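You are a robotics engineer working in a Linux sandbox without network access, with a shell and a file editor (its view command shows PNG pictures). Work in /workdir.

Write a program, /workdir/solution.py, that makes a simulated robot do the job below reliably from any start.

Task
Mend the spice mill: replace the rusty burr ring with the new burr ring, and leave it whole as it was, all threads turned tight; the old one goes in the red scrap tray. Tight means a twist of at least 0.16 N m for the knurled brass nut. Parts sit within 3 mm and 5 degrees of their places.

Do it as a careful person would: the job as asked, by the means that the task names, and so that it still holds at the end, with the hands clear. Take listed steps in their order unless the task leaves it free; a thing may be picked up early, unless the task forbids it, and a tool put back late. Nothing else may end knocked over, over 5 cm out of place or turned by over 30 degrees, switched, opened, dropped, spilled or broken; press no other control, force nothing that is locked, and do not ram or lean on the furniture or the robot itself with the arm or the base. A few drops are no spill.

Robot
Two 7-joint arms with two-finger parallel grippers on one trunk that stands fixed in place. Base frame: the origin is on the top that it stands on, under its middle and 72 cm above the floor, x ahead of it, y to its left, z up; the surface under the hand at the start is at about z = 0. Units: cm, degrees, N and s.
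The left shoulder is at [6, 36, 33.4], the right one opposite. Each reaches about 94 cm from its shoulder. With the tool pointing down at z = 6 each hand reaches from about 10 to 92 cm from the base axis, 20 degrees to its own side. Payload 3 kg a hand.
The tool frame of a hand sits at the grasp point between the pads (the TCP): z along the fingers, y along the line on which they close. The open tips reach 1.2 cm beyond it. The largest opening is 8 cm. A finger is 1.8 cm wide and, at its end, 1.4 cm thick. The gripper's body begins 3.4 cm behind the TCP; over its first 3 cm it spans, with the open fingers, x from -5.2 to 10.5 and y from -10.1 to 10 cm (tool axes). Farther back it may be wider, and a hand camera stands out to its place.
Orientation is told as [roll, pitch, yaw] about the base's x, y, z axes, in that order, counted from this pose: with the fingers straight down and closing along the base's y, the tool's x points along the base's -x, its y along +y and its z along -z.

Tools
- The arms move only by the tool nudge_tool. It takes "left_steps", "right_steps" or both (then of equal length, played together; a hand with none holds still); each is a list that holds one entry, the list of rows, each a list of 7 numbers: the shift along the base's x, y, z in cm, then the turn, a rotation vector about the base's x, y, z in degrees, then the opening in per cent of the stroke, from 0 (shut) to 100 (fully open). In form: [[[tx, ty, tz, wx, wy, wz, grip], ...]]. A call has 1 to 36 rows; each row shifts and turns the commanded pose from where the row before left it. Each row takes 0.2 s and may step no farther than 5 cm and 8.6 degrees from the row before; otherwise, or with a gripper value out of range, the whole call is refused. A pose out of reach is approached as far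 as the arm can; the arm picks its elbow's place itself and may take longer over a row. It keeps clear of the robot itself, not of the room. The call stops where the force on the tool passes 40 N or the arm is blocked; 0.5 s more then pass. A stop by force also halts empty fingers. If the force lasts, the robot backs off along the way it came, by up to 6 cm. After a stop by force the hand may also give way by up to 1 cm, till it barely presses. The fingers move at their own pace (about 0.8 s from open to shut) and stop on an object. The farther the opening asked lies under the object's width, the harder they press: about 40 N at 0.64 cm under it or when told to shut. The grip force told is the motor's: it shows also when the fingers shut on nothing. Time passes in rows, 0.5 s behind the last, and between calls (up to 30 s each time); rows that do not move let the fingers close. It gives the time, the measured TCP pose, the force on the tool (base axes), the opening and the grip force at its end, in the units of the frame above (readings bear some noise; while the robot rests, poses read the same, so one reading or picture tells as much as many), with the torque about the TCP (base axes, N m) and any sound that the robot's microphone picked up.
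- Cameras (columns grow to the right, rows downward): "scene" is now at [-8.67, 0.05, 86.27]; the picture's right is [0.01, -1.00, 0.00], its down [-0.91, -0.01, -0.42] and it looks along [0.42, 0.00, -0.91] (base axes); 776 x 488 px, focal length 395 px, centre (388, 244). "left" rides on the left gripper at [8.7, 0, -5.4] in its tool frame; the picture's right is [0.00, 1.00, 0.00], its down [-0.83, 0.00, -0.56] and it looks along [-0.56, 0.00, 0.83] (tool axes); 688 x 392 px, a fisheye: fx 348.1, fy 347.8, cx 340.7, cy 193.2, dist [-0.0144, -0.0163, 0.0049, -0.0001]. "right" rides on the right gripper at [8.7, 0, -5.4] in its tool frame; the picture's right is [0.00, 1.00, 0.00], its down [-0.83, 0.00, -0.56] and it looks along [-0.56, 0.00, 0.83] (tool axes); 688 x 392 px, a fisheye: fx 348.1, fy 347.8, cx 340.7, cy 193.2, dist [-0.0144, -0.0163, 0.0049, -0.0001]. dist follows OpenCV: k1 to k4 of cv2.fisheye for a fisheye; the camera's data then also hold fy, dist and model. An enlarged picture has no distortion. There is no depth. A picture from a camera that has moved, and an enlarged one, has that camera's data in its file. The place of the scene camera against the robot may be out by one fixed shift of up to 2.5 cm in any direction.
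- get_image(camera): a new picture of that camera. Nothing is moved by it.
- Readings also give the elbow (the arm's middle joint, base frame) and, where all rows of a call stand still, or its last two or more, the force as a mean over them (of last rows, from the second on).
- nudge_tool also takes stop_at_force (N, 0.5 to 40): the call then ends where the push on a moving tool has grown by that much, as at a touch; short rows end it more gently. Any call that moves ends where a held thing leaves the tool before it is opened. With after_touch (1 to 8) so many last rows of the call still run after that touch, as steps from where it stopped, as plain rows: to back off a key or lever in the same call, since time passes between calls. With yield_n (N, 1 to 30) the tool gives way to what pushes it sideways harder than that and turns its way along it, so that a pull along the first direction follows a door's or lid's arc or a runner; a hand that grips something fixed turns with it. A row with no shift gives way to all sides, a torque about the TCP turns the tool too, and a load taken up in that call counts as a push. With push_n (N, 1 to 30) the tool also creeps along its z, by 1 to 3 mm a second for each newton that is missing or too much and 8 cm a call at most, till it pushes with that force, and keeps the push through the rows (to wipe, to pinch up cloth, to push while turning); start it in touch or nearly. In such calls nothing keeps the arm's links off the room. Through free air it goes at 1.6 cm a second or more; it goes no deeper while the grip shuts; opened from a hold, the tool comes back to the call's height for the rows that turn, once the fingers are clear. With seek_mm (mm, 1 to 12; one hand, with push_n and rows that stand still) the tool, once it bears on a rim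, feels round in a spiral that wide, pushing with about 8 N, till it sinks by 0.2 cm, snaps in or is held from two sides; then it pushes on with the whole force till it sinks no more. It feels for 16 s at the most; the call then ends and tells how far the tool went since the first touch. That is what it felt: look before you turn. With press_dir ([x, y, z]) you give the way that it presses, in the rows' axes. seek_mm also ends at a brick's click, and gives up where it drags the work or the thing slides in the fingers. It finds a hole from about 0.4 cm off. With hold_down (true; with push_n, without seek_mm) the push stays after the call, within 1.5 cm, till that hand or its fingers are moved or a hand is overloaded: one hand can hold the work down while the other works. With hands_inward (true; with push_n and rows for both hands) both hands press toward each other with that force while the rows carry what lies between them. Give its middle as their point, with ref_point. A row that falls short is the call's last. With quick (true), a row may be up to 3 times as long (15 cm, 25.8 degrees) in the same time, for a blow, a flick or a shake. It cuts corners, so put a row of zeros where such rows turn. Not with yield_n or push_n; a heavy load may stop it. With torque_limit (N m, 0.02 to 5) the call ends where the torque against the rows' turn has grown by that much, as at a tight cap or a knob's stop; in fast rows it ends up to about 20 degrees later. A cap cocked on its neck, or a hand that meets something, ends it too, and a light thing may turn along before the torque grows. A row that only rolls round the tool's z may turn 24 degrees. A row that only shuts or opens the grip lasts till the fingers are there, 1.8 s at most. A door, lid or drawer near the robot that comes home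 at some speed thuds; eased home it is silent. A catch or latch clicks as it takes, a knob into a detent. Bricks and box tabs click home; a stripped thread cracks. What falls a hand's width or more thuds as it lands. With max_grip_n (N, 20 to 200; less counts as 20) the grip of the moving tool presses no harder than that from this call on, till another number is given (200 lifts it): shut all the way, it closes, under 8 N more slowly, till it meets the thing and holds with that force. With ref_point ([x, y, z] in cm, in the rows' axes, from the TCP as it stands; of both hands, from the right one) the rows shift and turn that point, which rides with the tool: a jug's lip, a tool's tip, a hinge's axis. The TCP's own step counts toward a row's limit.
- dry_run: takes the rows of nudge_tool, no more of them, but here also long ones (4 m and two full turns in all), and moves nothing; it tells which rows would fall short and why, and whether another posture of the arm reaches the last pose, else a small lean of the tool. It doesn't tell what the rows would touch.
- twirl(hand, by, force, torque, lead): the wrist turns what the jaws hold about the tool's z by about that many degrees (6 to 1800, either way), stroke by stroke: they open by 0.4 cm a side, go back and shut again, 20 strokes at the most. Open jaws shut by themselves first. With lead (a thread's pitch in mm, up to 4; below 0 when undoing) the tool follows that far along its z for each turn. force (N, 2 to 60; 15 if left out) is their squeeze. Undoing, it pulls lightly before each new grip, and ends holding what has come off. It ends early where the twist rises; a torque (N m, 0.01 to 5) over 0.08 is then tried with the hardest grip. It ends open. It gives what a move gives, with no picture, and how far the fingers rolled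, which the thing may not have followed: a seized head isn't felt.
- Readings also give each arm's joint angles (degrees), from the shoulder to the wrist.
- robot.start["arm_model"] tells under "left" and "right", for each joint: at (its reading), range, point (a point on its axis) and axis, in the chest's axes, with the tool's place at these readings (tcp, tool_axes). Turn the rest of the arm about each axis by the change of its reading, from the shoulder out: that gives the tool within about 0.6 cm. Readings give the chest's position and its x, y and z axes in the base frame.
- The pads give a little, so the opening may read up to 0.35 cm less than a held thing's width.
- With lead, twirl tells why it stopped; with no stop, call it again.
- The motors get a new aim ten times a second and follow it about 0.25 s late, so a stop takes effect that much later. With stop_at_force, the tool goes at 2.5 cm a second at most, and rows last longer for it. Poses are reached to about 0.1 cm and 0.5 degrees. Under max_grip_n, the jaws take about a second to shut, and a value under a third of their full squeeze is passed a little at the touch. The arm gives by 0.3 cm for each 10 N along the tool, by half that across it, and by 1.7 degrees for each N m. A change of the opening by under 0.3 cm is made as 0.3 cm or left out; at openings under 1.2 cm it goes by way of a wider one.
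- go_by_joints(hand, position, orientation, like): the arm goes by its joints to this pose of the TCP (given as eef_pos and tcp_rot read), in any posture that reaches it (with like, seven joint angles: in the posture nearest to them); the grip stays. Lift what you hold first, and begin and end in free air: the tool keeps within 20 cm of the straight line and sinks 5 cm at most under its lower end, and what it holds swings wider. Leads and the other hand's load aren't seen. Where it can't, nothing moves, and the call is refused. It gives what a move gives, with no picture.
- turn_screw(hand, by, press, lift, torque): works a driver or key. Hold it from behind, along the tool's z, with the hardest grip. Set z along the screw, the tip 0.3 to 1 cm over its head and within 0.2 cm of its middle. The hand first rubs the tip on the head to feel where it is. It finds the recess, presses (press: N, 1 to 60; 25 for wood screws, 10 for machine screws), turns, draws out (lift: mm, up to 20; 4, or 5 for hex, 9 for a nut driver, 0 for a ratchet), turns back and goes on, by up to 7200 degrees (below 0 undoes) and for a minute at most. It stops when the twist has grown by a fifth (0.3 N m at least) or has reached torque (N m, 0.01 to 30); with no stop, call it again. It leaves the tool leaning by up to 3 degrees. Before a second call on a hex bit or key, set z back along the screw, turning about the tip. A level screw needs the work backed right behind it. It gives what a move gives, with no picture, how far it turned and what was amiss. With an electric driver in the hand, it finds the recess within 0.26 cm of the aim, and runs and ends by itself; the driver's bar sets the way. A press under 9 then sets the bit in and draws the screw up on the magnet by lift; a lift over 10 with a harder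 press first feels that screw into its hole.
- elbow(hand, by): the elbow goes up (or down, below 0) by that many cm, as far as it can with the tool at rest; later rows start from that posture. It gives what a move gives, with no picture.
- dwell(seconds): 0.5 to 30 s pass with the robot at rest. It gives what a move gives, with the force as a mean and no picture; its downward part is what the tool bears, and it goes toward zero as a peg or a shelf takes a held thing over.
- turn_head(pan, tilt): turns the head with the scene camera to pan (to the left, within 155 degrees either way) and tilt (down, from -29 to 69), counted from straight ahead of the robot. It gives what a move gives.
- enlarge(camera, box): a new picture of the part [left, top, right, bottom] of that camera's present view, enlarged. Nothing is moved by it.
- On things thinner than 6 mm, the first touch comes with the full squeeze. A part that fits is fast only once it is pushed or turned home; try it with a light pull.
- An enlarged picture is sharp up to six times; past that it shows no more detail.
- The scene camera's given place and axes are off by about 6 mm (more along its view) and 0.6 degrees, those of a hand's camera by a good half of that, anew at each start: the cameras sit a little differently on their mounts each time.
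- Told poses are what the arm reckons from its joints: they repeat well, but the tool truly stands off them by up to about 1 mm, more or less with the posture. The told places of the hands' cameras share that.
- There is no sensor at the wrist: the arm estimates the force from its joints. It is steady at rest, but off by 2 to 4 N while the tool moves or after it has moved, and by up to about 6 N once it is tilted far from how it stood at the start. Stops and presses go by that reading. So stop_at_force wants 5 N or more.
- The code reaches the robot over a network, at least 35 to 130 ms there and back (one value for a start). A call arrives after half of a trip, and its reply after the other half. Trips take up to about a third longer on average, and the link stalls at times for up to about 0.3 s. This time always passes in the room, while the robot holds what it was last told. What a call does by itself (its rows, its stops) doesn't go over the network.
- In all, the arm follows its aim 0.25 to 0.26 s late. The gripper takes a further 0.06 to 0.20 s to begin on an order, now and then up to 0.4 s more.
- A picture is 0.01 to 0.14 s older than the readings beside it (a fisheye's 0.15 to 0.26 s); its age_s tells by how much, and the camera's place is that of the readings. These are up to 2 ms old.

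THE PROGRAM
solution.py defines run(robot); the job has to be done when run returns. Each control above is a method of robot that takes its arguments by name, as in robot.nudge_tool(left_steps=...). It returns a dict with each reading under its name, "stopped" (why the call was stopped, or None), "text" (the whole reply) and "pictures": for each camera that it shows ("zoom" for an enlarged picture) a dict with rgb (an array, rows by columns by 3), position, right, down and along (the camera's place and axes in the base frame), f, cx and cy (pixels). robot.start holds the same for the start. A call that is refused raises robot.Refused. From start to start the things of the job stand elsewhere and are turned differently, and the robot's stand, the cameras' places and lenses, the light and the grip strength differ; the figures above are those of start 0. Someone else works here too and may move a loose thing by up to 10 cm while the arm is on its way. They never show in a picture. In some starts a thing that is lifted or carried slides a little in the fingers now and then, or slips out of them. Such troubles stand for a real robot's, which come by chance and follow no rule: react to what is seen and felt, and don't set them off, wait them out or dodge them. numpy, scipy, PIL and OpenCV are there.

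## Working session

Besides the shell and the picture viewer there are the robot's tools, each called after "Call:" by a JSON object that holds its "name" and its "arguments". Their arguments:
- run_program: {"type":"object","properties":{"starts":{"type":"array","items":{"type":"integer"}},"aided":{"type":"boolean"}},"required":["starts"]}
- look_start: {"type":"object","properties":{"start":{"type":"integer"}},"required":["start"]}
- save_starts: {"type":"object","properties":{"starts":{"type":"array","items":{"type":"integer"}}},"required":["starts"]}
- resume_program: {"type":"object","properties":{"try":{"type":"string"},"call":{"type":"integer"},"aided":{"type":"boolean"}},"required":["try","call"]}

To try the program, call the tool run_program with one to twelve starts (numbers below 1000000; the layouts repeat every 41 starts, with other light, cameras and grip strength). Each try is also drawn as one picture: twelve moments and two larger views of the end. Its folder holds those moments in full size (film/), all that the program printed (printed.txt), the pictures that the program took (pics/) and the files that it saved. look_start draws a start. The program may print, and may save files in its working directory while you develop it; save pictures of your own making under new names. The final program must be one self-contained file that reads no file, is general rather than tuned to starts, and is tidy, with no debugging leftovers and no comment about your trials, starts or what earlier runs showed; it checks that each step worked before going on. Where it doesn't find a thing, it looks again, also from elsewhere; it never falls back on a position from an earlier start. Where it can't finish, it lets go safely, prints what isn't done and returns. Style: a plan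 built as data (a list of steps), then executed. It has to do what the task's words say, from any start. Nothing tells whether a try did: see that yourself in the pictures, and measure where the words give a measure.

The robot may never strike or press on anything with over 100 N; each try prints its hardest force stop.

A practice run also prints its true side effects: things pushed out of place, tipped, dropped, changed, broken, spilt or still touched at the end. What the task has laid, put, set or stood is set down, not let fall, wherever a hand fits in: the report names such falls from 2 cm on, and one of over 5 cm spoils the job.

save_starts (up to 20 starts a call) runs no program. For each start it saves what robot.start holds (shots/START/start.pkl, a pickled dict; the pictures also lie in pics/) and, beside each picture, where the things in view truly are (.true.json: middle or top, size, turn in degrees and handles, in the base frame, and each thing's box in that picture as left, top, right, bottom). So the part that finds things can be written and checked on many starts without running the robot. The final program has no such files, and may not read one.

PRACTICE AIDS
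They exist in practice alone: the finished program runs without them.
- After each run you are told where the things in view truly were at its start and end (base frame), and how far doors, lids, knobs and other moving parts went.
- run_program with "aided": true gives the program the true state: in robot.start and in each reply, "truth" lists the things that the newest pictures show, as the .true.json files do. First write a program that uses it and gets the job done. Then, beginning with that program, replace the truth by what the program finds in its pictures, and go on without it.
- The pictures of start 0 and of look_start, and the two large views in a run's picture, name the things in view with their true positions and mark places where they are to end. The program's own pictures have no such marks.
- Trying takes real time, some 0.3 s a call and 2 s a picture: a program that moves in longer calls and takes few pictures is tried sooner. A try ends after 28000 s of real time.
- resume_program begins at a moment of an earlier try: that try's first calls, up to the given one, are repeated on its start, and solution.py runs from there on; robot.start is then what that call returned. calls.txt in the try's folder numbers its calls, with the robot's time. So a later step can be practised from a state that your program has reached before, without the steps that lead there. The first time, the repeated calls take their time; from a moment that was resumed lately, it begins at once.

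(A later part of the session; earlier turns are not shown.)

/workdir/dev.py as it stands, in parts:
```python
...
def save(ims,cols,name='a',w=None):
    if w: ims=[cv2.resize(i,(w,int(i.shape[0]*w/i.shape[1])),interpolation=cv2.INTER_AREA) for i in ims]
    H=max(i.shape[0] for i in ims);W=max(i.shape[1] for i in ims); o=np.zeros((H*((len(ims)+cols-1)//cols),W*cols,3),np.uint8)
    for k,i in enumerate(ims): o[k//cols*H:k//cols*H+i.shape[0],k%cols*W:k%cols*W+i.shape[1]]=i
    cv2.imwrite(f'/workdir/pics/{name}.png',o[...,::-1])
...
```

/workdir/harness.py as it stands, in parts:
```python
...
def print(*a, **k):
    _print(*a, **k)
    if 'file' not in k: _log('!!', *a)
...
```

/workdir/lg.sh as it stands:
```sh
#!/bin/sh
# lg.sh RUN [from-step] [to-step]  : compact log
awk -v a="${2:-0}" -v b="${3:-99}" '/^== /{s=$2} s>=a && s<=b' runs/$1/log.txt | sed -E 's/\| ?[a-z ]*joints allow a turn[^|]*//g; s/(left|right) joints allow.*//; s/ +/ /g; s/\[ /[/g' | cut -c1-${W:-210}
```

View /workdir/runs/041_start201/film.png

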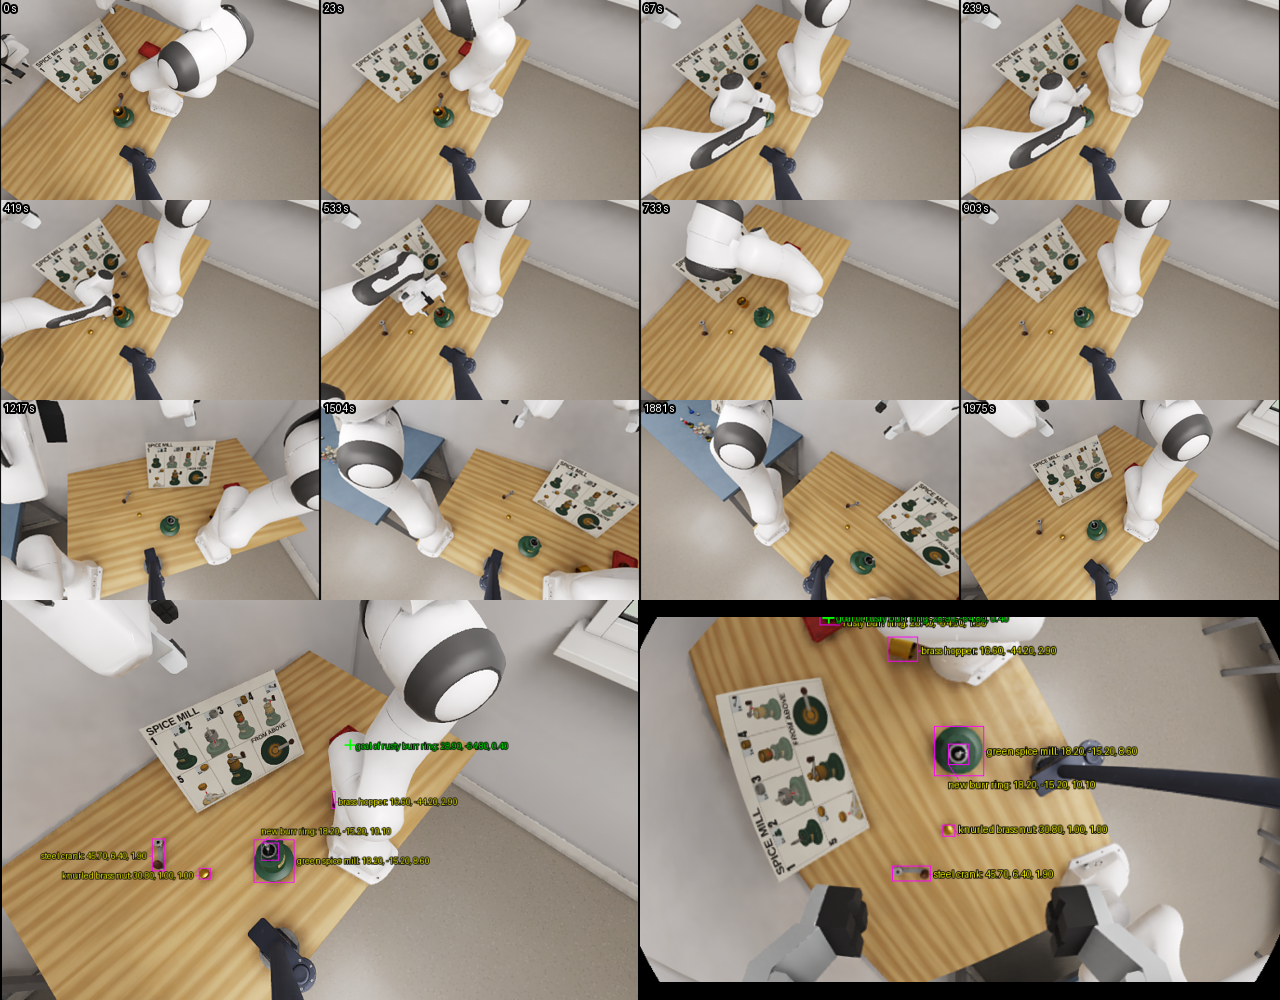

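```bash
cd /workdir && W=220 ./lg.sh 041_start213 5 5 | grep -v 'enlarge\|get_image\|dwell\|evidence\|fit (\|locate\|> identify' | head -90; ls -la --time-style=full-iso runs/041_start*/film.png
```

```text
== 5 take off the hopper calls 102
 truth green spi [28.4, -14.2, 8.6] -102.0; new burr [17.6, -28.4, 1.1] 127.0; brass hop [28.4, -14.2, 11.7] -102.0; steel cra [43.1, 13.1, 1.9] -173.0; knurled b [30.8, 3.8, 1.0] -37.0; rusty bur [28.4, -14.2, 10.1] -10
> pick left hopper 
 #103 t340 nudge l [46.74, 13.53, 11.47] [-0.2, -5.3, -150.0] F [1.0, 2.1, 0.1] gap 7.67 
 #104 t342 go_by l [46.73, 13.53, 25.49] [-0.1, -5.2, -150.0] F [0.6, 1.5, 0.7] gap 7.67 q [56 -8 -28 138 1 52 -122] d2 
 #105 t344 go_by l [28.32, -14.32, 24.26] [0.1, 0.1, 137.7] F [0.6, 1.7, 0.9] gap 7.67 q [72 6 -6 124 1 49 -157] d6 
 #108 t349 nudge l {'stop_at_force': 7.0} [28.38, -14.24, 15.14] [0.1, 0.0, 138.2] F [0.4, 3.4, 2.0] gap 7.67 
 match 0.88
 #111 t352 nudge l {'stop_at_force': 7.0} [28.43, -14.25, 14.25] [-0.2, -0.3, 138.2] F [-0.7, 3.6, -0.9] gap 7.67 
 #112 t354 nudge l [28.45, -14.25, 14.34] [-0.2, -0.2, 138.2] F [-1.4, 3.4, 0.6] gap 5.77 
 #113 t356 nudge l [28.42, -14.23, 24.24] [-0.3, -0.3, 138.2] F [0.8, 2.0, -0.7] gap 5.77 
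> check_hold left
 hold: tcp in part (0.05 0.07 5.38|-120.0^0.0) tilt -0.0
> park left
 #116 t359 go_by l [28.44, -14.23, 30.2] [-0.3, -0.3, 138.2] F [0.6, 0.4, -1.1] gap 5.77 q [62 2 4 120 0 58 -156] d1 
 #117 t361 go_by l [61.19, 13.24, 39.43] [0.1, 0.1, -150.0] F [0.7, 1.8, -0.4] gap 5.75 q [37 7 -16 101 2 72 -129] d2 
 #118 t362 go_by l [62.19, 12.03, 30.49] [0.0, -0.7, -150.5] F [-1.0, 3.0, -0.5] gap 0.78 q [35 13 -13 106 4 62 -130] d21 heard: thud | stopped (left hand): the held thing left the tool; the commanded pose is now the mea
!! take off the hopper: the hopper has slipped out of the fingers
 #119 t363 nudge l [62.25, 12.03, 30.84] [-0.2, -0.8, -150.5] F [0.0, 2.9, 0.0] gap 2.7 
> recover hopper
> hunt hopper (62.05 11.96 25.11|-30.5^0.7) 
 -> (47.60 7.85 2.86|99.7^90.0) lean 90 way 100 q 0.29
 #122 t381 cpu14.3 go_by l [40.59, 1.96, 53.87] [-11.3, 2.5, -109.4] F [1.3, 0.8, -0.1] gap 2.7 q [46 -4 -2 91 2 104 -65] d4 
 #123 t383 go_by l [15.89, 14.07, 72.26] [0.0, 21.8, -65.5] F [0.5, 0.3, 2.4] gap 2.7 q [63 -20 2 75 0 147 -1] d3 
 -> (63.80 2.48 2.86|-101.4^90.0) lean 90 way -101 q 0.02
 -> (76.11 10.35 0.01|-0.0^0.0) lean 0 way 0 q 0.10
 -> (56.12 3.30 2.87|-80.5^90.0) lean 90 way -81 q 0.01
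 -> (79.46 16.55 2.88|90.2^90.0) lean 90 way 90 q 0.06
 -> (68.41 41.60 2.86|-0.1^90.0) lean 90 way -0 q 0.17
 -> (45.58 18.50 2.86|-109.9^90.0) lean 90 way -110 q 0.19
 -> (44.09 9.97 2.87|100.6^90.0) lean 90 way 101 q 0.25
 -> (43.77 -7.91 2.87|-38.3^90.0) lean 90 way -38 q 0.21
 -> (82.39 -17.63 2.87|70.5^90.0) lean 90 way 70 q 0.01
 -> (80.94 -1.42 5.31|-0.0^0.0) lean 180 way 0 q 0.03
 -> (78.29 31.34 2.87|-89.6^90.0) lean 90 way -90 q 0.26
 -> (53.40 47.21 2.87|-27.4^90.0) lean 90 way -27 q 0.19
 -> (44.00 15.33 2.87|-172.6^90.0) lean 90 way -173 q 0.16
 -> (47.14 0.53 5.31|-0.0^0.0) lean 180 way 0 q 0.02
 -> (80.96 -1.38 5.31|-0.0^0.0) lean 180 way 0 q 0.04
 -> (70.55 3.61 2.87|-79.8^90.0) lean 90 way -80 q 0.01
 -> (68.09 34.89 2.86|91.3^90.0) lean 90 way 91 q 0.19
 -> (59.96 38.29 2.88|-0.0^90.0) lean 90 way -0 q 0.10
 -> (41.46 17.38 2.87|-92.6^90.0) lean 90 way -93 q 0.24
 -> (46.38 -8.00 2.86|95.1^90.0) lean 90 way 95 q 0.25
 -> (71.23 2.10 5.32|-0.0^0.0) lean 180 way 0 q 0.08
!! take off the hopper: the hopper is not in sight
> recover hopper
> hunt hopper (62.05 11.96 25.11|-30.5^0.7) 
 -> (61.29 -2.34 2.87|132.2^90.0) lean 90 way 132 q 0.34
None
 #173 t498 cpu22.7 go_by l [30.54, 14.89, 68.28] [0.1, 22.0, -40.6] F [-1.3, 2.4, 1.7] gap 2.7 q [40 -12 1 75 0 139 0] d1 
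 #174 t499 go_by r [36.58, -25.28, 68.25] [-0.2, 22.0, 19.0] F [-0.7, 2.5, 1.0] gap 8.01 q [20 -12 0 75 0 139 0] d0 
 -> (73.40 12.51 2.84|-126.3^90.0) lean 90 way -126 q 0.14
 -> (64.71 17.07 0.00|-0.0^0.0) lean 0 way 0 q 0.19
 -> (70.82 -1.20 2.89|90.7^90.0) lean 90 way 91 q 0.10
 -> (70.15 8.30 2.89|48.7^90.0) lean 90 way 49 q 0.16
 -> (68.71 41.32 2.88|-0.3^90.0) lean 90 way -0 q 0.19
 -> (58.09 46.17 2.87|-178.4^90.0) lean 90 way -178 q 0.19
 -> (41.55 14.44 2.87|-84.2^90.0) lean 90 way -84 q 0.29
 -> (38.79 -10.63 2.86|-168.3^90.0) lean 90 way -168 q 0.21
 -> (79.48 -19.60 5.31|-0.0^0.0) lean 180 way 0 q 0.05
 -> (76.82 0.70 5.30|-0.0^0.0) lean 180 way 0 q 0.02
None
 -> (63.60 47.32 2.86|-32.3^90.0) lean 90 way -32 q 0.05
 -> (45.03 15.34 2.85|-172.6^90.0) lean 90 way -173 q 0.15
 -> (44.33 -8.05 2.87|40.2^90.0) lean 90 way 40 q 0.12
 -> (76.60 7.41 5.30|-0.0^0.0) lean 180 way 0 q 0.02
 -> (70.83 -1.27 2.87|90.5^90.0) lean 90 way 91 q 0.10
 -> (70.24 37.44 2.85|91.4^90.0) lean 90 way 91 q 0.17
 -> (44.06 42.09 2.87|133.4^90.0) lean 90 way 133 q 0.32
 -> (40.90 17.65 2.88|-83.9^90.0) lean 90 way -84 q 0.23
 -> (44.07 -8.98 2.88|-0.2^90.0) lean 90 way -0 q 0.22
 -> (73.41 0.76 5.31|-0.0^0.0) lean 180 way 0 q 0.09
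!! take off the hopper: the hopper is not in sight
> recover hopper
> hunt hopper (62.05 11.96 25.11|-30.5^0.7) 
 -> (68.65 9.32 0.01|-0.0^0.0) lean 0 way 0 q 0.66
 -> (59.81 19.98 0.02|-0.0^0.0) lean 0 way 0 q 0.66
> pick right hopper 
 #224 t616 cpu25.8 nudge r [36.54, -25.31, 68.24] [-0.3, 21.9, 19.1] F [-0.4, 3.5, 0.8] gap 7.59 
 #225 t618 go_by l [15.91, 14.1, 72.21] [0.2, 22.1, -65.5] F [0.6, 0.0, 2.4] gap 2.7 q [63 -20 2 75 0 147 -1] d3 
 #226 t621 go_by r [52.35, 5.61, 59.02] [-9.6, -3.3, 112.3] F [-0.4, 1.2, 0.4] gap 7.59 q [42 10 0 70 0 90 -70] d0 
 #227 t623 go_by r [68.63, 9.31, 15.07] [0.1, 55.0, 150.1] F [0.6, 1.4, 2.4] gap 7.59 q [63 53 -26 79 -47 48 -70] d2 
 #228 t624 nudge r [68.64, 9.34, 14.97] [0.1, 55.0, 150.0] F [0.8, 1.0, 1.8] gap 8.01 
 #231 t626 nudge r [68.64, 9.34, 14.96] [0.1, 55.0, 150.0] F [0.7, 1.0, 1.7] gap 7.59 
 -> (76.45 9.53 2.86|-179.5^90.0) lean 90 way -179 q 0.07
!! take off the hopper: the hopper is not where it was
> recover hopper
> hunt hopper (62.05 11.96 25.11|-30.5^0.7) 
 -> (66.29 21.83 2.85|-12.5^90.0) lean 90 way -12 q 0.01
-rw-r--r-- 1 agent agent 1472958 1970-01-01 00:00:00.000000000 +0000 runs/041_start200/film.png
-rw-r--r-- 1 agent agent 1580315 1970-01-01 00:00:00.000000000 +0000 runs/041_start201/film.png
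-rw-r--r-- 1 agent agent 1352059 1970-01-01 00:00:00.000000000 +0000 runs/041_start202/film.png
-rw-r--r-- 1 agent agent 1518535 1970-01-01 00:00:00.000000000 +0000 runs/041_start203/film.png
-rw-r--r-- 1 agent agent 1472342 1970-01-01 00:00:00.000000000 +0000 runs/041_start208/film.png
-rw-r--r-- 1 agent agent 1427621 1970-01-01 00:00:00.000000000 +0000 runs/041_start211/film.png
-rw-r--r-- 1 agent agent 1505611 1970-01-01 00:00:00.000000000 +0000 runs/041_start212/film.png
-rw-r--r-- 1 agent agent 1586245 1970-01-01 00:00:00.000000000 +0000 runs/041_start213/film.png
-rw-r--r-- 1 agent agent 1526609 1970-01-01 00:00:00.000000000 +0000 runs/041_start215/film.png
-rw-r--r-- 1 agent agent 1403882 1970-01-01 00:00:00.000000000 +0000 runs/041_start216/film.png
-rw-r--r-- 1 agent agent 1464232 1970-01-01 00:00:00.000000000 +0000 runs/041_start217/film.png
-rw-r--r-- 1 agent agent 1511774 1970-01-01 00:00:00.000000000 +0000 runs/041_start218/film.png
```

View /workdir/runs/041_start213/film.png

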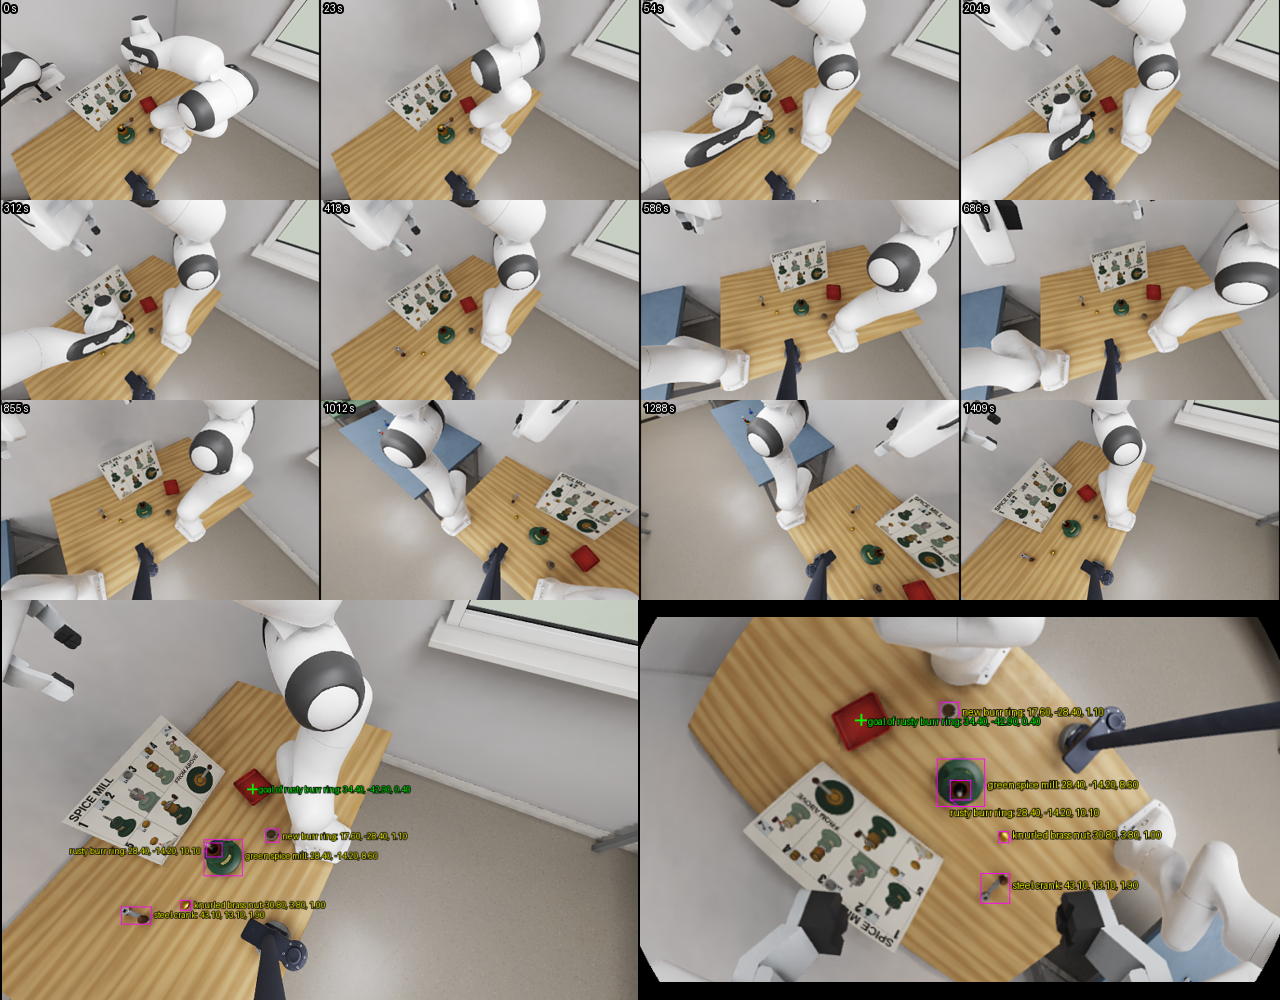

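```bash
cd /workdir && cat slips.py; python slips.py 2>&1 | tail -50; ls runs/041_start213/pics | head -80 | tr '\n' ' '
```

```text
import glob,re
for f in sorted(glob.glob('runs/0[2-9]*/log.txt')):
    L=open(f).read().split('\n')
    for i,l in enumerate(L):
        if l.startswith('!!') and 'slipped out' in l and not any('FORCED' in x for x in L[max(0,i-3):i]):
            mv=[x for x in L[max(0,i-12):i] if re.match(r'  #\d+ t',x)][-2:]
            pos=[(re.search(r'(nudge|go_by|twirl)',x).group(1),re.search(r' \[([^\]]*)\] \[',x).group(1)) for x in mv]
            pk=[x for x in L[:i] if x.startswith(('> pick','> park','> insert','> set_down'))][-1]
            mill=re.findall(r'green spi \[([^\]]*)\]','\n'.join(L[:i]))
            print(f.split('/')[1],l[3:].split(':')[0][:22].ljust(22),l.split(':')[1][5:14],pk[2:8],pos,'mill',mill[-1][:11] if mill else '')
022_start125 take off the crank     crank has park l [('nudge', '18.39, -14.55, 26.18'), ('go_by', '18.81, 1.13, 17.34')] mill 18.3, -14.6
031_start105 put the new ring in th new ring  pick l [('nudge', '29.75, -33.97, 2.33'), ('nudge', '29.72, -33.88, 12.41')] mill 31.2, -13.8
031_start105 put the crank back     crank has pick l [('nudge', '19.01, -2.02, 1.38'), ('nudge', '18.99, -1.91, 9.35')] mill 31.2, -13.8
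031_start106 screw the nut on tight nut has s pick l [('nudge', '27.95, 3.05, 1.32'), ('nudge', '27.89, 3.06, 11.52')] mill 16.9, -5.1,
031_start108 put the rusty ring in  rusty rin pick r [('go_by', '12.87, 0.9, 26.31'), ('go_by', '19.73, -0.45, 26.45')] mill 35.6, -18.0
031_start113 take off the crank     crank has park l [('go_by', '25.14, 1.01, 17.43'), ('go_by', '25.17, 1.01, 11.43')] mill 34.6, -15.3
031_start116 put the new ring in th new ring  pick l [('nudge', '31.41, -20.42, 2.53'), ('nudge', '31.46, -20.42, 9.24')] mill 20.7, -9.8,
034_start119 put the new ring in th new ring  pick l [('nudge', '51.87, 6.85, 2.45'), ('nudge', '51.82, 6.85, 8.49')] mill 18.2, -15.2
034_start129 put the hopper back    hopper ha pick l [('nudge', '43.0, -14.02, 5.27'), ('nudge', '43.0, -14.01, 12.63')] mill 26.7, -8.2,
034_start131 put the new ring in th new ring  set_do [('go_by', '46.04, 28.15, 12.38'), ('nudge', '46.11, 27.93, 4.27')] mill 28.4, -14.2
036_start139 take off the hopper    hopper ha pick l [('nudge', '31.57, -20.76, 14.31'), ('nudge', '31.58, -20.78, 23.46')] mill 31.6, -20.7
036_start139 put the rusty ring in  rusty rin pick r [('nudge', '46.52, 18.48, 2.38'), ('nudge', '46.53, 18.55, 12.32')] mill 31.6, -20.7
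036_start139 put the rusty ring in  rusty rin pick r [('nudge', '37.03, -31.87, 12.35'), ('go_by', '41.28, -38.98, 12.48')] mill 31.6, -20.7
040_start145 put the new ring in th new ring  pick l [('nudge', '35.0, -36.52, 2.41'), ('nudge', '35.04, -36.55, 8.71')] mill 26.7, -13.1
040_start145 put the new ring in th new ring  pick l [('nudge', '35.01, -36.53, 2.41'), ('nudge', '35.05, -36.5, 8.35')] mill 26.7, -13.1
040_start145 put the new ring in th new ring  pick l [('nudge', '26.64, -12.8, 12.55'), ('nudge', '26.64, -12.89, 14.95')] mill 26.7, -13.1
041_start201 take off the crank     crank has set_do [('go_by', '31.64, -10.9, 11.39'), ('nudge', '31.6, -10.9, 8.15')] mill 18.2, -15.2
041_start201 put the rusty ring in  rusty rin pick l [('nudge', '18.24, -15.22, 11.53'), ('nudge', '18.26, -15.2, 18.13')] mill 18.2, -15.2
041_start201 put the hopper back    hopper ha pick l [('nudge', '34.06, -16.97, 15.31'), ('go_by', '26.54, -17.5, 23.3')] mill 18.2, -15.2
041_start208 take off the crank     crank has park l [('nudge', '38.37, -19.23, 26.26'), ('go_by', '17.53, -14.39, 11.85')] mill 38.4, -19.2
041_start208 screw the nut on tight nut has s pick l [('nudge', '25.11, -8.04, 1.35'), ('nudge', '25.06, -8.01, 11.45')] mill 38.4, -19.2
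041_start213 take off the hopper    hopper ha park l [('go_by', '61.19, 13.24, 39.43'), ('go_by', '62.19, 12.03, 30.49')] mill 28.4, -14.2
041_start215 put the rusty ring in  rusty rin pick l [('nudge', '28.76, -14.52, 11.56'), ('nudge', '28.73, -14.48, 17.08')] mill 28.8, -14.5
041_start215 put the rusty ring in  rusty rin pick l [('nudge', '28.75, -14.51, 11.49'), ('nudge', '28.78, -14.46, 16.98')] mill 28.8, -14.5
041_start215 put the rusty ring in  rusty rin pick r [('nudge', '19.11, 0.93, 2.36'), ('nudge', '19.15, 0.96, 12.37')] mill 28.8, -14.5
041_start215 put the crank back     crank has pick l [('nudge', '46.87, 13.37, 1.39'), ('nudge', '46.78, 13.42, 7.65')] mill 28.8, -14.5
000_left.json 000_left.png 000_right.json 000_right.png 000_scene.json 000_scene.png 004_left.json 004_left.png 010_right.json 010_right.png 013_left.json 013_left.png 015_right.json 015_right.png 017_scene.json 017_scene.png 020_zoom.json 020_zoom.png 022_zoom.json 022_zoom.png 029_zoom.json 029_zoom.png 032_zoom.json 032_zoom.png 036_zoom.json 036_zoom.png 039_zoom.json 039_zoom.png 043_zoom.json 043_zoom.png 048_zoom.json 048_zoom.png 052_zoom.json 052_zoom.png 080_zoom.json 080_zoom.png 083_zoom.json 083_zoom.png 091_zoom.json 091_zoom.png 097_zoom.json 097_zoom.png 101_zoom.json 101_zoom.png 106_zoom.json 106_zoom.png 110_zoom.json 110_zoom.png 118_zoom.json 118_zoom.png 124_zoom.json 124_zoom.png 128_zoom.json 128_zoom.png 133_zoom.json 133_zoom.png 139_left.json 139_left.png 144_zoom.json 144_zoom.png 146_zoom.json 146_zoom.png 148_zoom.json 148_zoom.png 151_zoom.json 151_zoom.png 153_zoom.json 153_zoom.png 155_zoom.json 155_zoom.png 157_zoom.json 157_zoom.png 159_zoom.json 159_zoom.png 161_zoom.json 161_zoom.png 163_zoom.json 163_zoom.png 165_zoom.json 165_zoom.png 
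```

```bash
cd /workdir && cat src/p3.py
```

```text
# ------------------------------------------------------- the arms in the room

LIFT = 10.0     # a hand comes straight down on its goal from this far above it
HAND = Shape(tubes=[(0, 4.5, -14, -9.5)],
             boxes=[((-0.9, -4.8, -3.4), (0.9, 4.8, 1.2)), ((-2, -10.2, -10), (2, 10.2, -3.4)),
                    ((-2, -8.5, -13), (2, 8.5, -11)), ((-5.2, -1.6, -8), (-3.2, 1.6, -4.5)),
                    ((4.5, -0.5, -8.7), (6.5, 0.5, -6.7)), ((7.6, -1.5, -7.8), (10.6, 1.5, -4.7))])
TABLE = Shape(boxes=[((-300, -300, -5), (300, 300, 0))]), ORIGIN
WALL = Shape(boxes=[((0, -300, 0), (50, 300, 200))])
ARM_BASE = Shape(tubes=[(0, 6.5, 0, 39)], boxes=[((-15.5, -9.5, 0), (3, 9.5, 2)), ((-15, -7, 0), (0, 7, 14))])
KEEP_OUT = Shape(tubes=[(0, 9.9, 0, 39)])     # the robot lets no hand closer to an arm's base
MAST = [(Shape(tubes=[(0, 4.7, 0, 5), (0, 4, 5, 9)],
               boxes=[((-3, -2.5, 9), (7.2, 2.5, 11)), ((-10, -3.2, 9), (-3, 3.2, 12.5))]), ORIGIN),
        (Shape(tubes=[(0, 2.2, 0, 70), (0, 8, 70, 82)]), Pose(UP * 11, turn([0, -7, 0])))]
TRAY = Shape(boxes=[((*middle - half, 0), (*middle + half, TRAY_HEIGHT))
                    for way in np.eye(2) for half in [TRAY_HALF * (1 - way) + 0.3 * way]
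                    for middle in (TRAY_HALF - half, half - TRAY_HALF)])
LEAFLET = Shape(boxes=[((-LEAFLET_HALF[0] - 1, -depth - 1, 0), (LEAFLET_HALF[0] + 1, depth + 1, top))
                       for depth, top in zip(np.linspace(1, 0.2, 5) * LEAFLET_HALF[1],
                                             np.linspace(0.2, 1, 5) * LEAFLET_HEIGHT)])


def clearance(room, points, radii=0.0):
    """For each set of points: its least distance from the (shape, pose) pairs of the room."""
    return (np.min([shape.distance(pose.local(points)) for shape, pose in room], 0) - radii).min(-1)


def least_height(axes):
    """How high above the table the TCP stays so that a hand with these axes does not touch it."""
    return 0.15 - (axes[..., 2, :] @ HAND.cloud().T).min(-1)


def crowding(gap, comfortable, least):
    """A cost that grows as a gap narrows and is endless below its least."""
    return np.where(gap < least, np.inf, 4 * np.clip(1 - gap / comfortable, 0, 1) ** 2)


class Arm:
    """The kinematics of one arm, for many postures at once, and its ways through a room."""

    RADII = np.array([7.0, 7.0, 6.5, 6.5, 7.0, 7.0, 6.5, 6.5, 6.0, 6.0, 6.0, 6.0, 5.5, 5.0])
    INBOARD = 4     # so many of the balls ride next to the arm's own base

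    def __init__(self, start, side):
        model, chest = start["arm_model"][side], np.array(start["chest position"])
        self.told, (self.low, self.high) = np.array(model["at"]), np.transpose(model["range"])
        self.pivots = model["point"] + chest
        self.axes = model["axis"] / np.linalg.norm(model["axis"], axis=1)[:, None]
        self.tcp = Pose(model["tcp"] + chest, np.transpose(model["tool_axes"]))
        self.base = ARM_BASE, Pose(self.pivots[0] * [1, 1, 0])
        self.trunk = [self.base, *((KEEP_OUT, Pose(self.pivots[0] * [1, way, 0])) for way in (1, -1))]
        self.chance = np.random.default_rng(0)
        self.snags = 0      # how often in a row its way was blocked; the next one is then left more to chance

    def bearing(self, place):
        """The first joint's angle that faces a place."""
        x, y = np.moveaxis(place[..., :2] - self.pivots[0, :2], -1, 0)
        return np.degrees(np.arctan2(y, x)) * self.axes[0, 2]

    def forward(self, joints):
        """The TCP's places and axes, and each joint's pivots and axes."""
        rotation, shift = np.tile(np.eye(3), (len(joints), 1, 1)), np.zeros((len(joints), 3))
        pivots, axes = [], []
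        for pivot, axis, angles in zip(self.pivots, self.axes, (joints - self.told).T):
            pivots.append(rotation @ pivot + shift)
            axes.append(rotation @ axis)
            rotation = rotation @ turn(angles[:, None] * axis)
            shift = pivots[-1] - rotation @ pivot
        return rotation @ self.tcp.place + shift, rotation @ self.tcp.axes, np.stack(pivots, 1), np.stack(axes, 1)

    def tool(self, joints):
        return Pose(*(rows[0] for rows in self.forward(joints[None])[:2]))

    def solve(self, places, axes, joints, rounds=45, centring=0.3):
        """The postures next to the given ones that reach the poses, and the ease with which they do."""
        middle, half = (self.high + self.low) / 2, (self.high - self.low) / 2
        for left in range(rounds, 0, -1):
            tcp, tcp_axes, pivots, hinges = self.forward(joints)
            miss = np.hstack([(places - tcp) / 30, Rotation.from_matrix(axes @ tcp_axes.mT).as_rotvec()])[..., None]
            slopes = np.concatenate([np.cross(hinges, tcp[:, None] - pivots) / 30, hinges], 2).mT
            drift = -centring * (left > 8) * ((joints - middle) / half)[..., None] ** 5
            step = (drift + slopes.mT @ np.linalg.solve(slopes @ slopes.mT + 1e-3 * np.eye(6), miss - slopes @ drift))[..., 0]
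            step *= 0.4 / np.maximum(np.abs(step).max(1, keepdims=True), 0.4)
            joints = joints + np.degrees(step)
            joints[:, :6] = np.clip(joints[:, :6], self.low[:6] + 1, self.high[:6] - 1)
            joints[:, 6] = middle[6] + wrap(joints[:, 6] - middle[6])
        return joints, np.linalg.svd(slopes, compute_uv=False)[:, -1] * (np.abs(miss).max((1, 2)) < 2e-3)

    def balls(self, joints):
        """The middles of the balls that enclose the arm."""
        _, _, pivots, axes = self.forward(joints)
        shoulder, _, upper, elbow, wrist, _, flange = np.moveaxis(pivots, 1, 0)
        _, across_shoulder, _, across_elbow, forearm, across_wrist, roll = np.moveaxis(axes, 1, 0)
        along = forearm * ((elbow - wrist) * forearm).sum(1, keepdims=True)
        head = flange + roll * ((wrist - flange) * roll).sum(1, keepdims=True)
        return np.stack([shoulder + 6 * across_shoulder, shoulder - 6 * across_shoulder,
                         0.6 * shoulder + 0.4 * upper, 0.25 * shoulder + 0.75 * upper,
                         elbow + 4.5 * across_elbow, elbow - 4.5 * across_elbow, wrist + 0.85 * along,
                         wrist + 0.6 * along, wrist + 0.3 * along + 5 * across_wrist,
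                         wrist + 0.3 * along - 5 * across_wrist, wrist + 5 * across_wrist,
                         wrist - 5 * across_wrist, head, (head + flange) / 2], 1)

    def obstacle(self, joints):
        """This arm as something that the other one keeps clear of."""
        drums = [(Shape(tubes=[(0, r, -r, r)]), Pose(middle)) for middle, r in zip(self.balls(joints[None])[0], self.RADII)]
        return [self.base, *drums, (HAND, self.tool(joints))]

    def link_clearance(self, joints, room):
        balls = self.balls(joints)
        return np.minimum(clearance(room, balls, self.RADII),
                          clearance([self.base], balls[:, self.INBOARD:], self.RADII[self.INBOARD:]))

    def landings(self, goals, room, near, bulk):
        """For each goal of the TCP: the cost of coming down on it, and the best posture above it.

        The arm keeps clear of `room` and `near`; the hand, whose points are `bulk`, of `room` only.
        """
        rows = np.array([np.r_[goal.place, goal.axes.ravel()] for goal in goals])
        _, distinct, back = np.unique(rows.round(3), axis=0, return_index=True, return_inverse=True)
        places, axes = rows[distinct, :3], rows[distinct, 3:].reshape(-1, 3, 3)
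        points = places[:, None] + bulk @ axes.mT
        costs = crowding(np.min([clearance(room + self.trunk, points + UP * z) for z in (0, LIFT / 2, LIFT)], 0), 4, 0.3)
        costs[places[:, 2] < least_height(axes) - 0.35] = np.inf
        postures, free = np.zeros((len(places), 7)), np.flatnonzero(np.isfinite(costs))
        if not len(free):
            return costs[back], postures[back]
        seeds = lattice([0], [40], np.linspace(-90, 90, 11), [125], [-90, 0, 90], [55], [-45])
        which = np.repeat(free, len(seeds))
        joints = np.tile(seeds, (len(free), 1))
        joints[:, 0] = self.bearing(places[which]) - joints[:, 2]
        low = self.solve(places[which], axes[which], joints)
        high = self.solve(places[which] + UP * LIFT, axes[which], low[0], 12, 0)
        total = 0
        for joints, ease in (low, high):
            margin = np.minimum(joints - self.low, self.high - joints).min(1)
            total = total + (crowding(self.link_clearance(joints, room + near), 8, 1.5) + crowding(margin, 35, 7)
                             + crowding(ease, 0.3, 0.08) + (joints[:, 2] / 70) ** 2 + (joints[:, 4] / 150) ** 2) / 2
        best = np.argmin(total.reshape(len(free), -1), 1) + len(seeds) * np.arange(len(free))
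        costs[free] += total[best]
        postures[free] = high[0][best]
        return costs[back], postures[back]

    def gaps(self, joints, room, bulk):
        """For each posture: how far the arm and the hand stay from the room."""
        places, axes, _, _ = self.forward(joints)
        return np.minimum(self.link_clearance(joints, room), clearance(room + self.trunk, places[:, None] + bulk @ axes.mT))

    def passable(self, start, end, room, bulk):
        """Whether the joints may go straight from one posture to the other."""
        joints = np.linspace(start, end, 4 + int(np.abs(end - start).max() / 4))
        gap = self.gaps(joints, room, bulk)
        gone = np.concatenate([[0], np.cumsum(np.linalg.norm(np.diff(self.forward(joints)[0], axis=0), axis=1))])
        needed = np.minimum(4, np.minimum(gap[0] + 0.1 * gone, gap[-1] + 0.1 * (gone[-1] - gone)))
        return bool((gap >= needed - 0.3 * np.abs(needed) - 0.1).all())

    def route(self, start, end, room, bulk):
        """The postures by way of which the arm gets from start to end without touching anything."""
        ends = np.array([start, end] * 3)
        places, axes, _, _ = self.forward(ends)
        lifted, _ = self.solve(places + np.repeat([6, 14, 24], 2)[:, None] * UP, axes, ends, 15, 0)
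        bearings = [*self.bearing(places[:2]), (start[0] + end[0]) / 2]
        high = np.vstack([lattice(bearings, [lean], [0], [bend], [0], [90], [start[6], end[6]])
                          for lean, bend in ((-35, 125), (-10, 95), (10, 70))])
        strays = lifted[4:].mean(0) + self.chance.normal(0, 30, (40, 7))
        stops = np.clip(np.vstack([lifted, high, strays]), self.low + 8, self.high - 8)
        roomy = self.gaps(stops, room, bulk) > np.clip(0.9 * self.gaps(ends[:2], room, bulk).min(), 0.3, 3)
        nodes = np.vstack([start, end, stops[roomy]])
        lengths = np.linalg.norm((nodes[:, None] - nodes) * [1, 1, 1, 1, 0.5, 0.5, 0.3], axis=2) + 20
        ups = self.forward(nodes)[1][:, 2]
        lengths += 600 * (1 - (ups @ ups[:2].T).max(1))     # a hand that keeps its slant keeps its load
        lengths *= self.chance.uniform(1, 1 + 3 * self.snags, lengths.shape)
        cleared = set()
        while True:
            _, before = dijkstra(lengths, indices=0, return_predecessors=True)
            if before[1] < 0:
                raise OutOfReach("the arm has no clear way")
            path = [1]
            while path[0]:
                path.insert(0, before[path[0]])
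            for a, b in zip(path, path[1:]):
                if (a, b) not in cleared and not self.passable(nodes[a], nodes[b], room, bulk):
                    lengths[a, b] = np.inf
                    break
                cleared.add((a, b))
            else:
                return nodes[path[1:]]
```

```bash
cd /workdir && W=220 ./lg.sh 041_start213 5 5 | grep -n -B12 -A3 'q 0.66' | grep -v 'evidence\|fit (\|locate' | head -40; grep -n 'truth' runs/041_start213/log.txt | tail -2; ls runs/041_start213/film; sed -n 215,228p runs/041_start213/calls.txt | cut -c1-200
```

```text
1094- -> (73.41 0.76 5.31|-0.0^0.0) lean 180 way 0 q 0.09
1095- #219 get_image scene
1096-!! take off the hopper: the hopper is not in sight
1097-> recover hopper
1098-> hunt hopper (62.05 11.96 25.11|-30.5^0.7) 
1099- #221 get_image left
1100- #223 get_image right
1101-> identify hopper 
--
1129: -> (68.65 9.32 0.01|-0.0^0.0) lean 0 way 0 q 0.66
1130-> identify hopper 
--
1161: -> (59.81 19.98 0.02|-0.0^0.0) lean 0 way 0 q 0.66
1162-> pick right hopper 
1163- #224 t616 cpu25.8 nudge r [36.54, -25.31, 68.24] [-0.3, 21.9, 19.1] F [-0.4, 3.5, 0.8] gap 7.59 
1164- #225 t618 go_by l [15.91, 14.1, 72.21] [0.2, 22.1, -65.5] F [0.6, 0.0, 2.4] gap 2.7 q [63 -20 2 75 0 147 -1] d3 
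103:   truth green spi [28.4, -14.2, 8.6] -102.0; new burr  [17.6, -28.4, 1.1] 127.0; brass hop [28.4, -14.2, 11.7] -102.0; steel cra [27.6, -18.0, 16.4] -102.0^5; knurled b [30.8, 3.8, 1.0] -37.0; rusty bur [28.4, -14.2, 10.1] -102.0; scrap [34.4, -42.9, 0.4] 69.0; red scrap [34.4, -42.9, 1.3] 69.0; leaflet [57.7, -22.8, 13.3] -86.0;
138:   truth green spi [28.4, -14.2, 8.6] -102.0; new burr  [17.6, -28.4, 1.1] 127.0; brass hop [28.4, -14.2, 11.7] -102.0; steel cra [43.1, 13.1, 1.9] -173.0; knurled b [30.8, 3.8, 1.0] -37.0; rusty bur [28.4, -14.2, 10.1] -102.0; scrap [34.4, -42.9, 0.4] 69.0; red scrap [34.4, -42.9, 1.3] 69.0; leaflet [57.7, -22.8, 13.3] -86.0;
00_0s.png
01_23s.png
02_54s.png
03_204s.png
04_312s.png
05_418s.png
06_586s.png
07_686s.png
08_855s.png
09_1012s.png
10_1288s.png
11_1409s.png
215 554.1 s dwell
216 554.2 s enlarge
217 585.5 s turn_head
218 586.6 s dwell
219 586.7 s get_image
220 587.8 s dwell
221 587.9 s get_image
222 589.0 s dwell
223 589.1 s get_image
224 616.1 s nudge_tool
225 617.6 s go_by_joints
226 620.7 s go_by_joints
227 622.7 s go_by_joints
228 624.0 s nudge_tool
```

```bash
cd /workdir && python - <<'E'
from PIL import Image
import glob,os
fs=sorted(glob.glob('runs/041_start213/pics/*.png'))
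print([os.path.basename(f) for f in fs if 'zoom' not in f])
E
```

```text
['000_left.png', '000_right.png', '000_scene.png', '004_left.png', '010_right.png', '013_left.png', '015_right.png', '017_scene.png', '139_left.png', '189_scene.png', '191_left.png', '193_right.png', '243_scene.png', '245_left.png', '247_right.png', '258_right.png', '309_scene.png', '311_left.png', '313_right.png', '362_scene.png', '364_left.png', '366_right.png', '377_right.png', '427_scene.png', '429_left.png', '431_right.png', '479_scene.png', '481_left.png', '483_right.png', '493_left.png', '542_scene.png', '544_left.png', '546_right.png', '594_scene.png']
```

```bash
cd /workdir && python - <<'E'
from PIL import Image
d='runs/041_start213/pics/'
ims=[Image.open(d+f) for f in ['139_left.png','245_left.png','247_right.png','258_right.png']]
W,H=ims[0].size
o=Image.new('RGB',(2*W,2*H))
for i,m in enumerate(ims): o.paste(m,((i%2)*W,(i//2)*H))
o.save('/tmp/v213.png')
E
```

```text
(no output)
```

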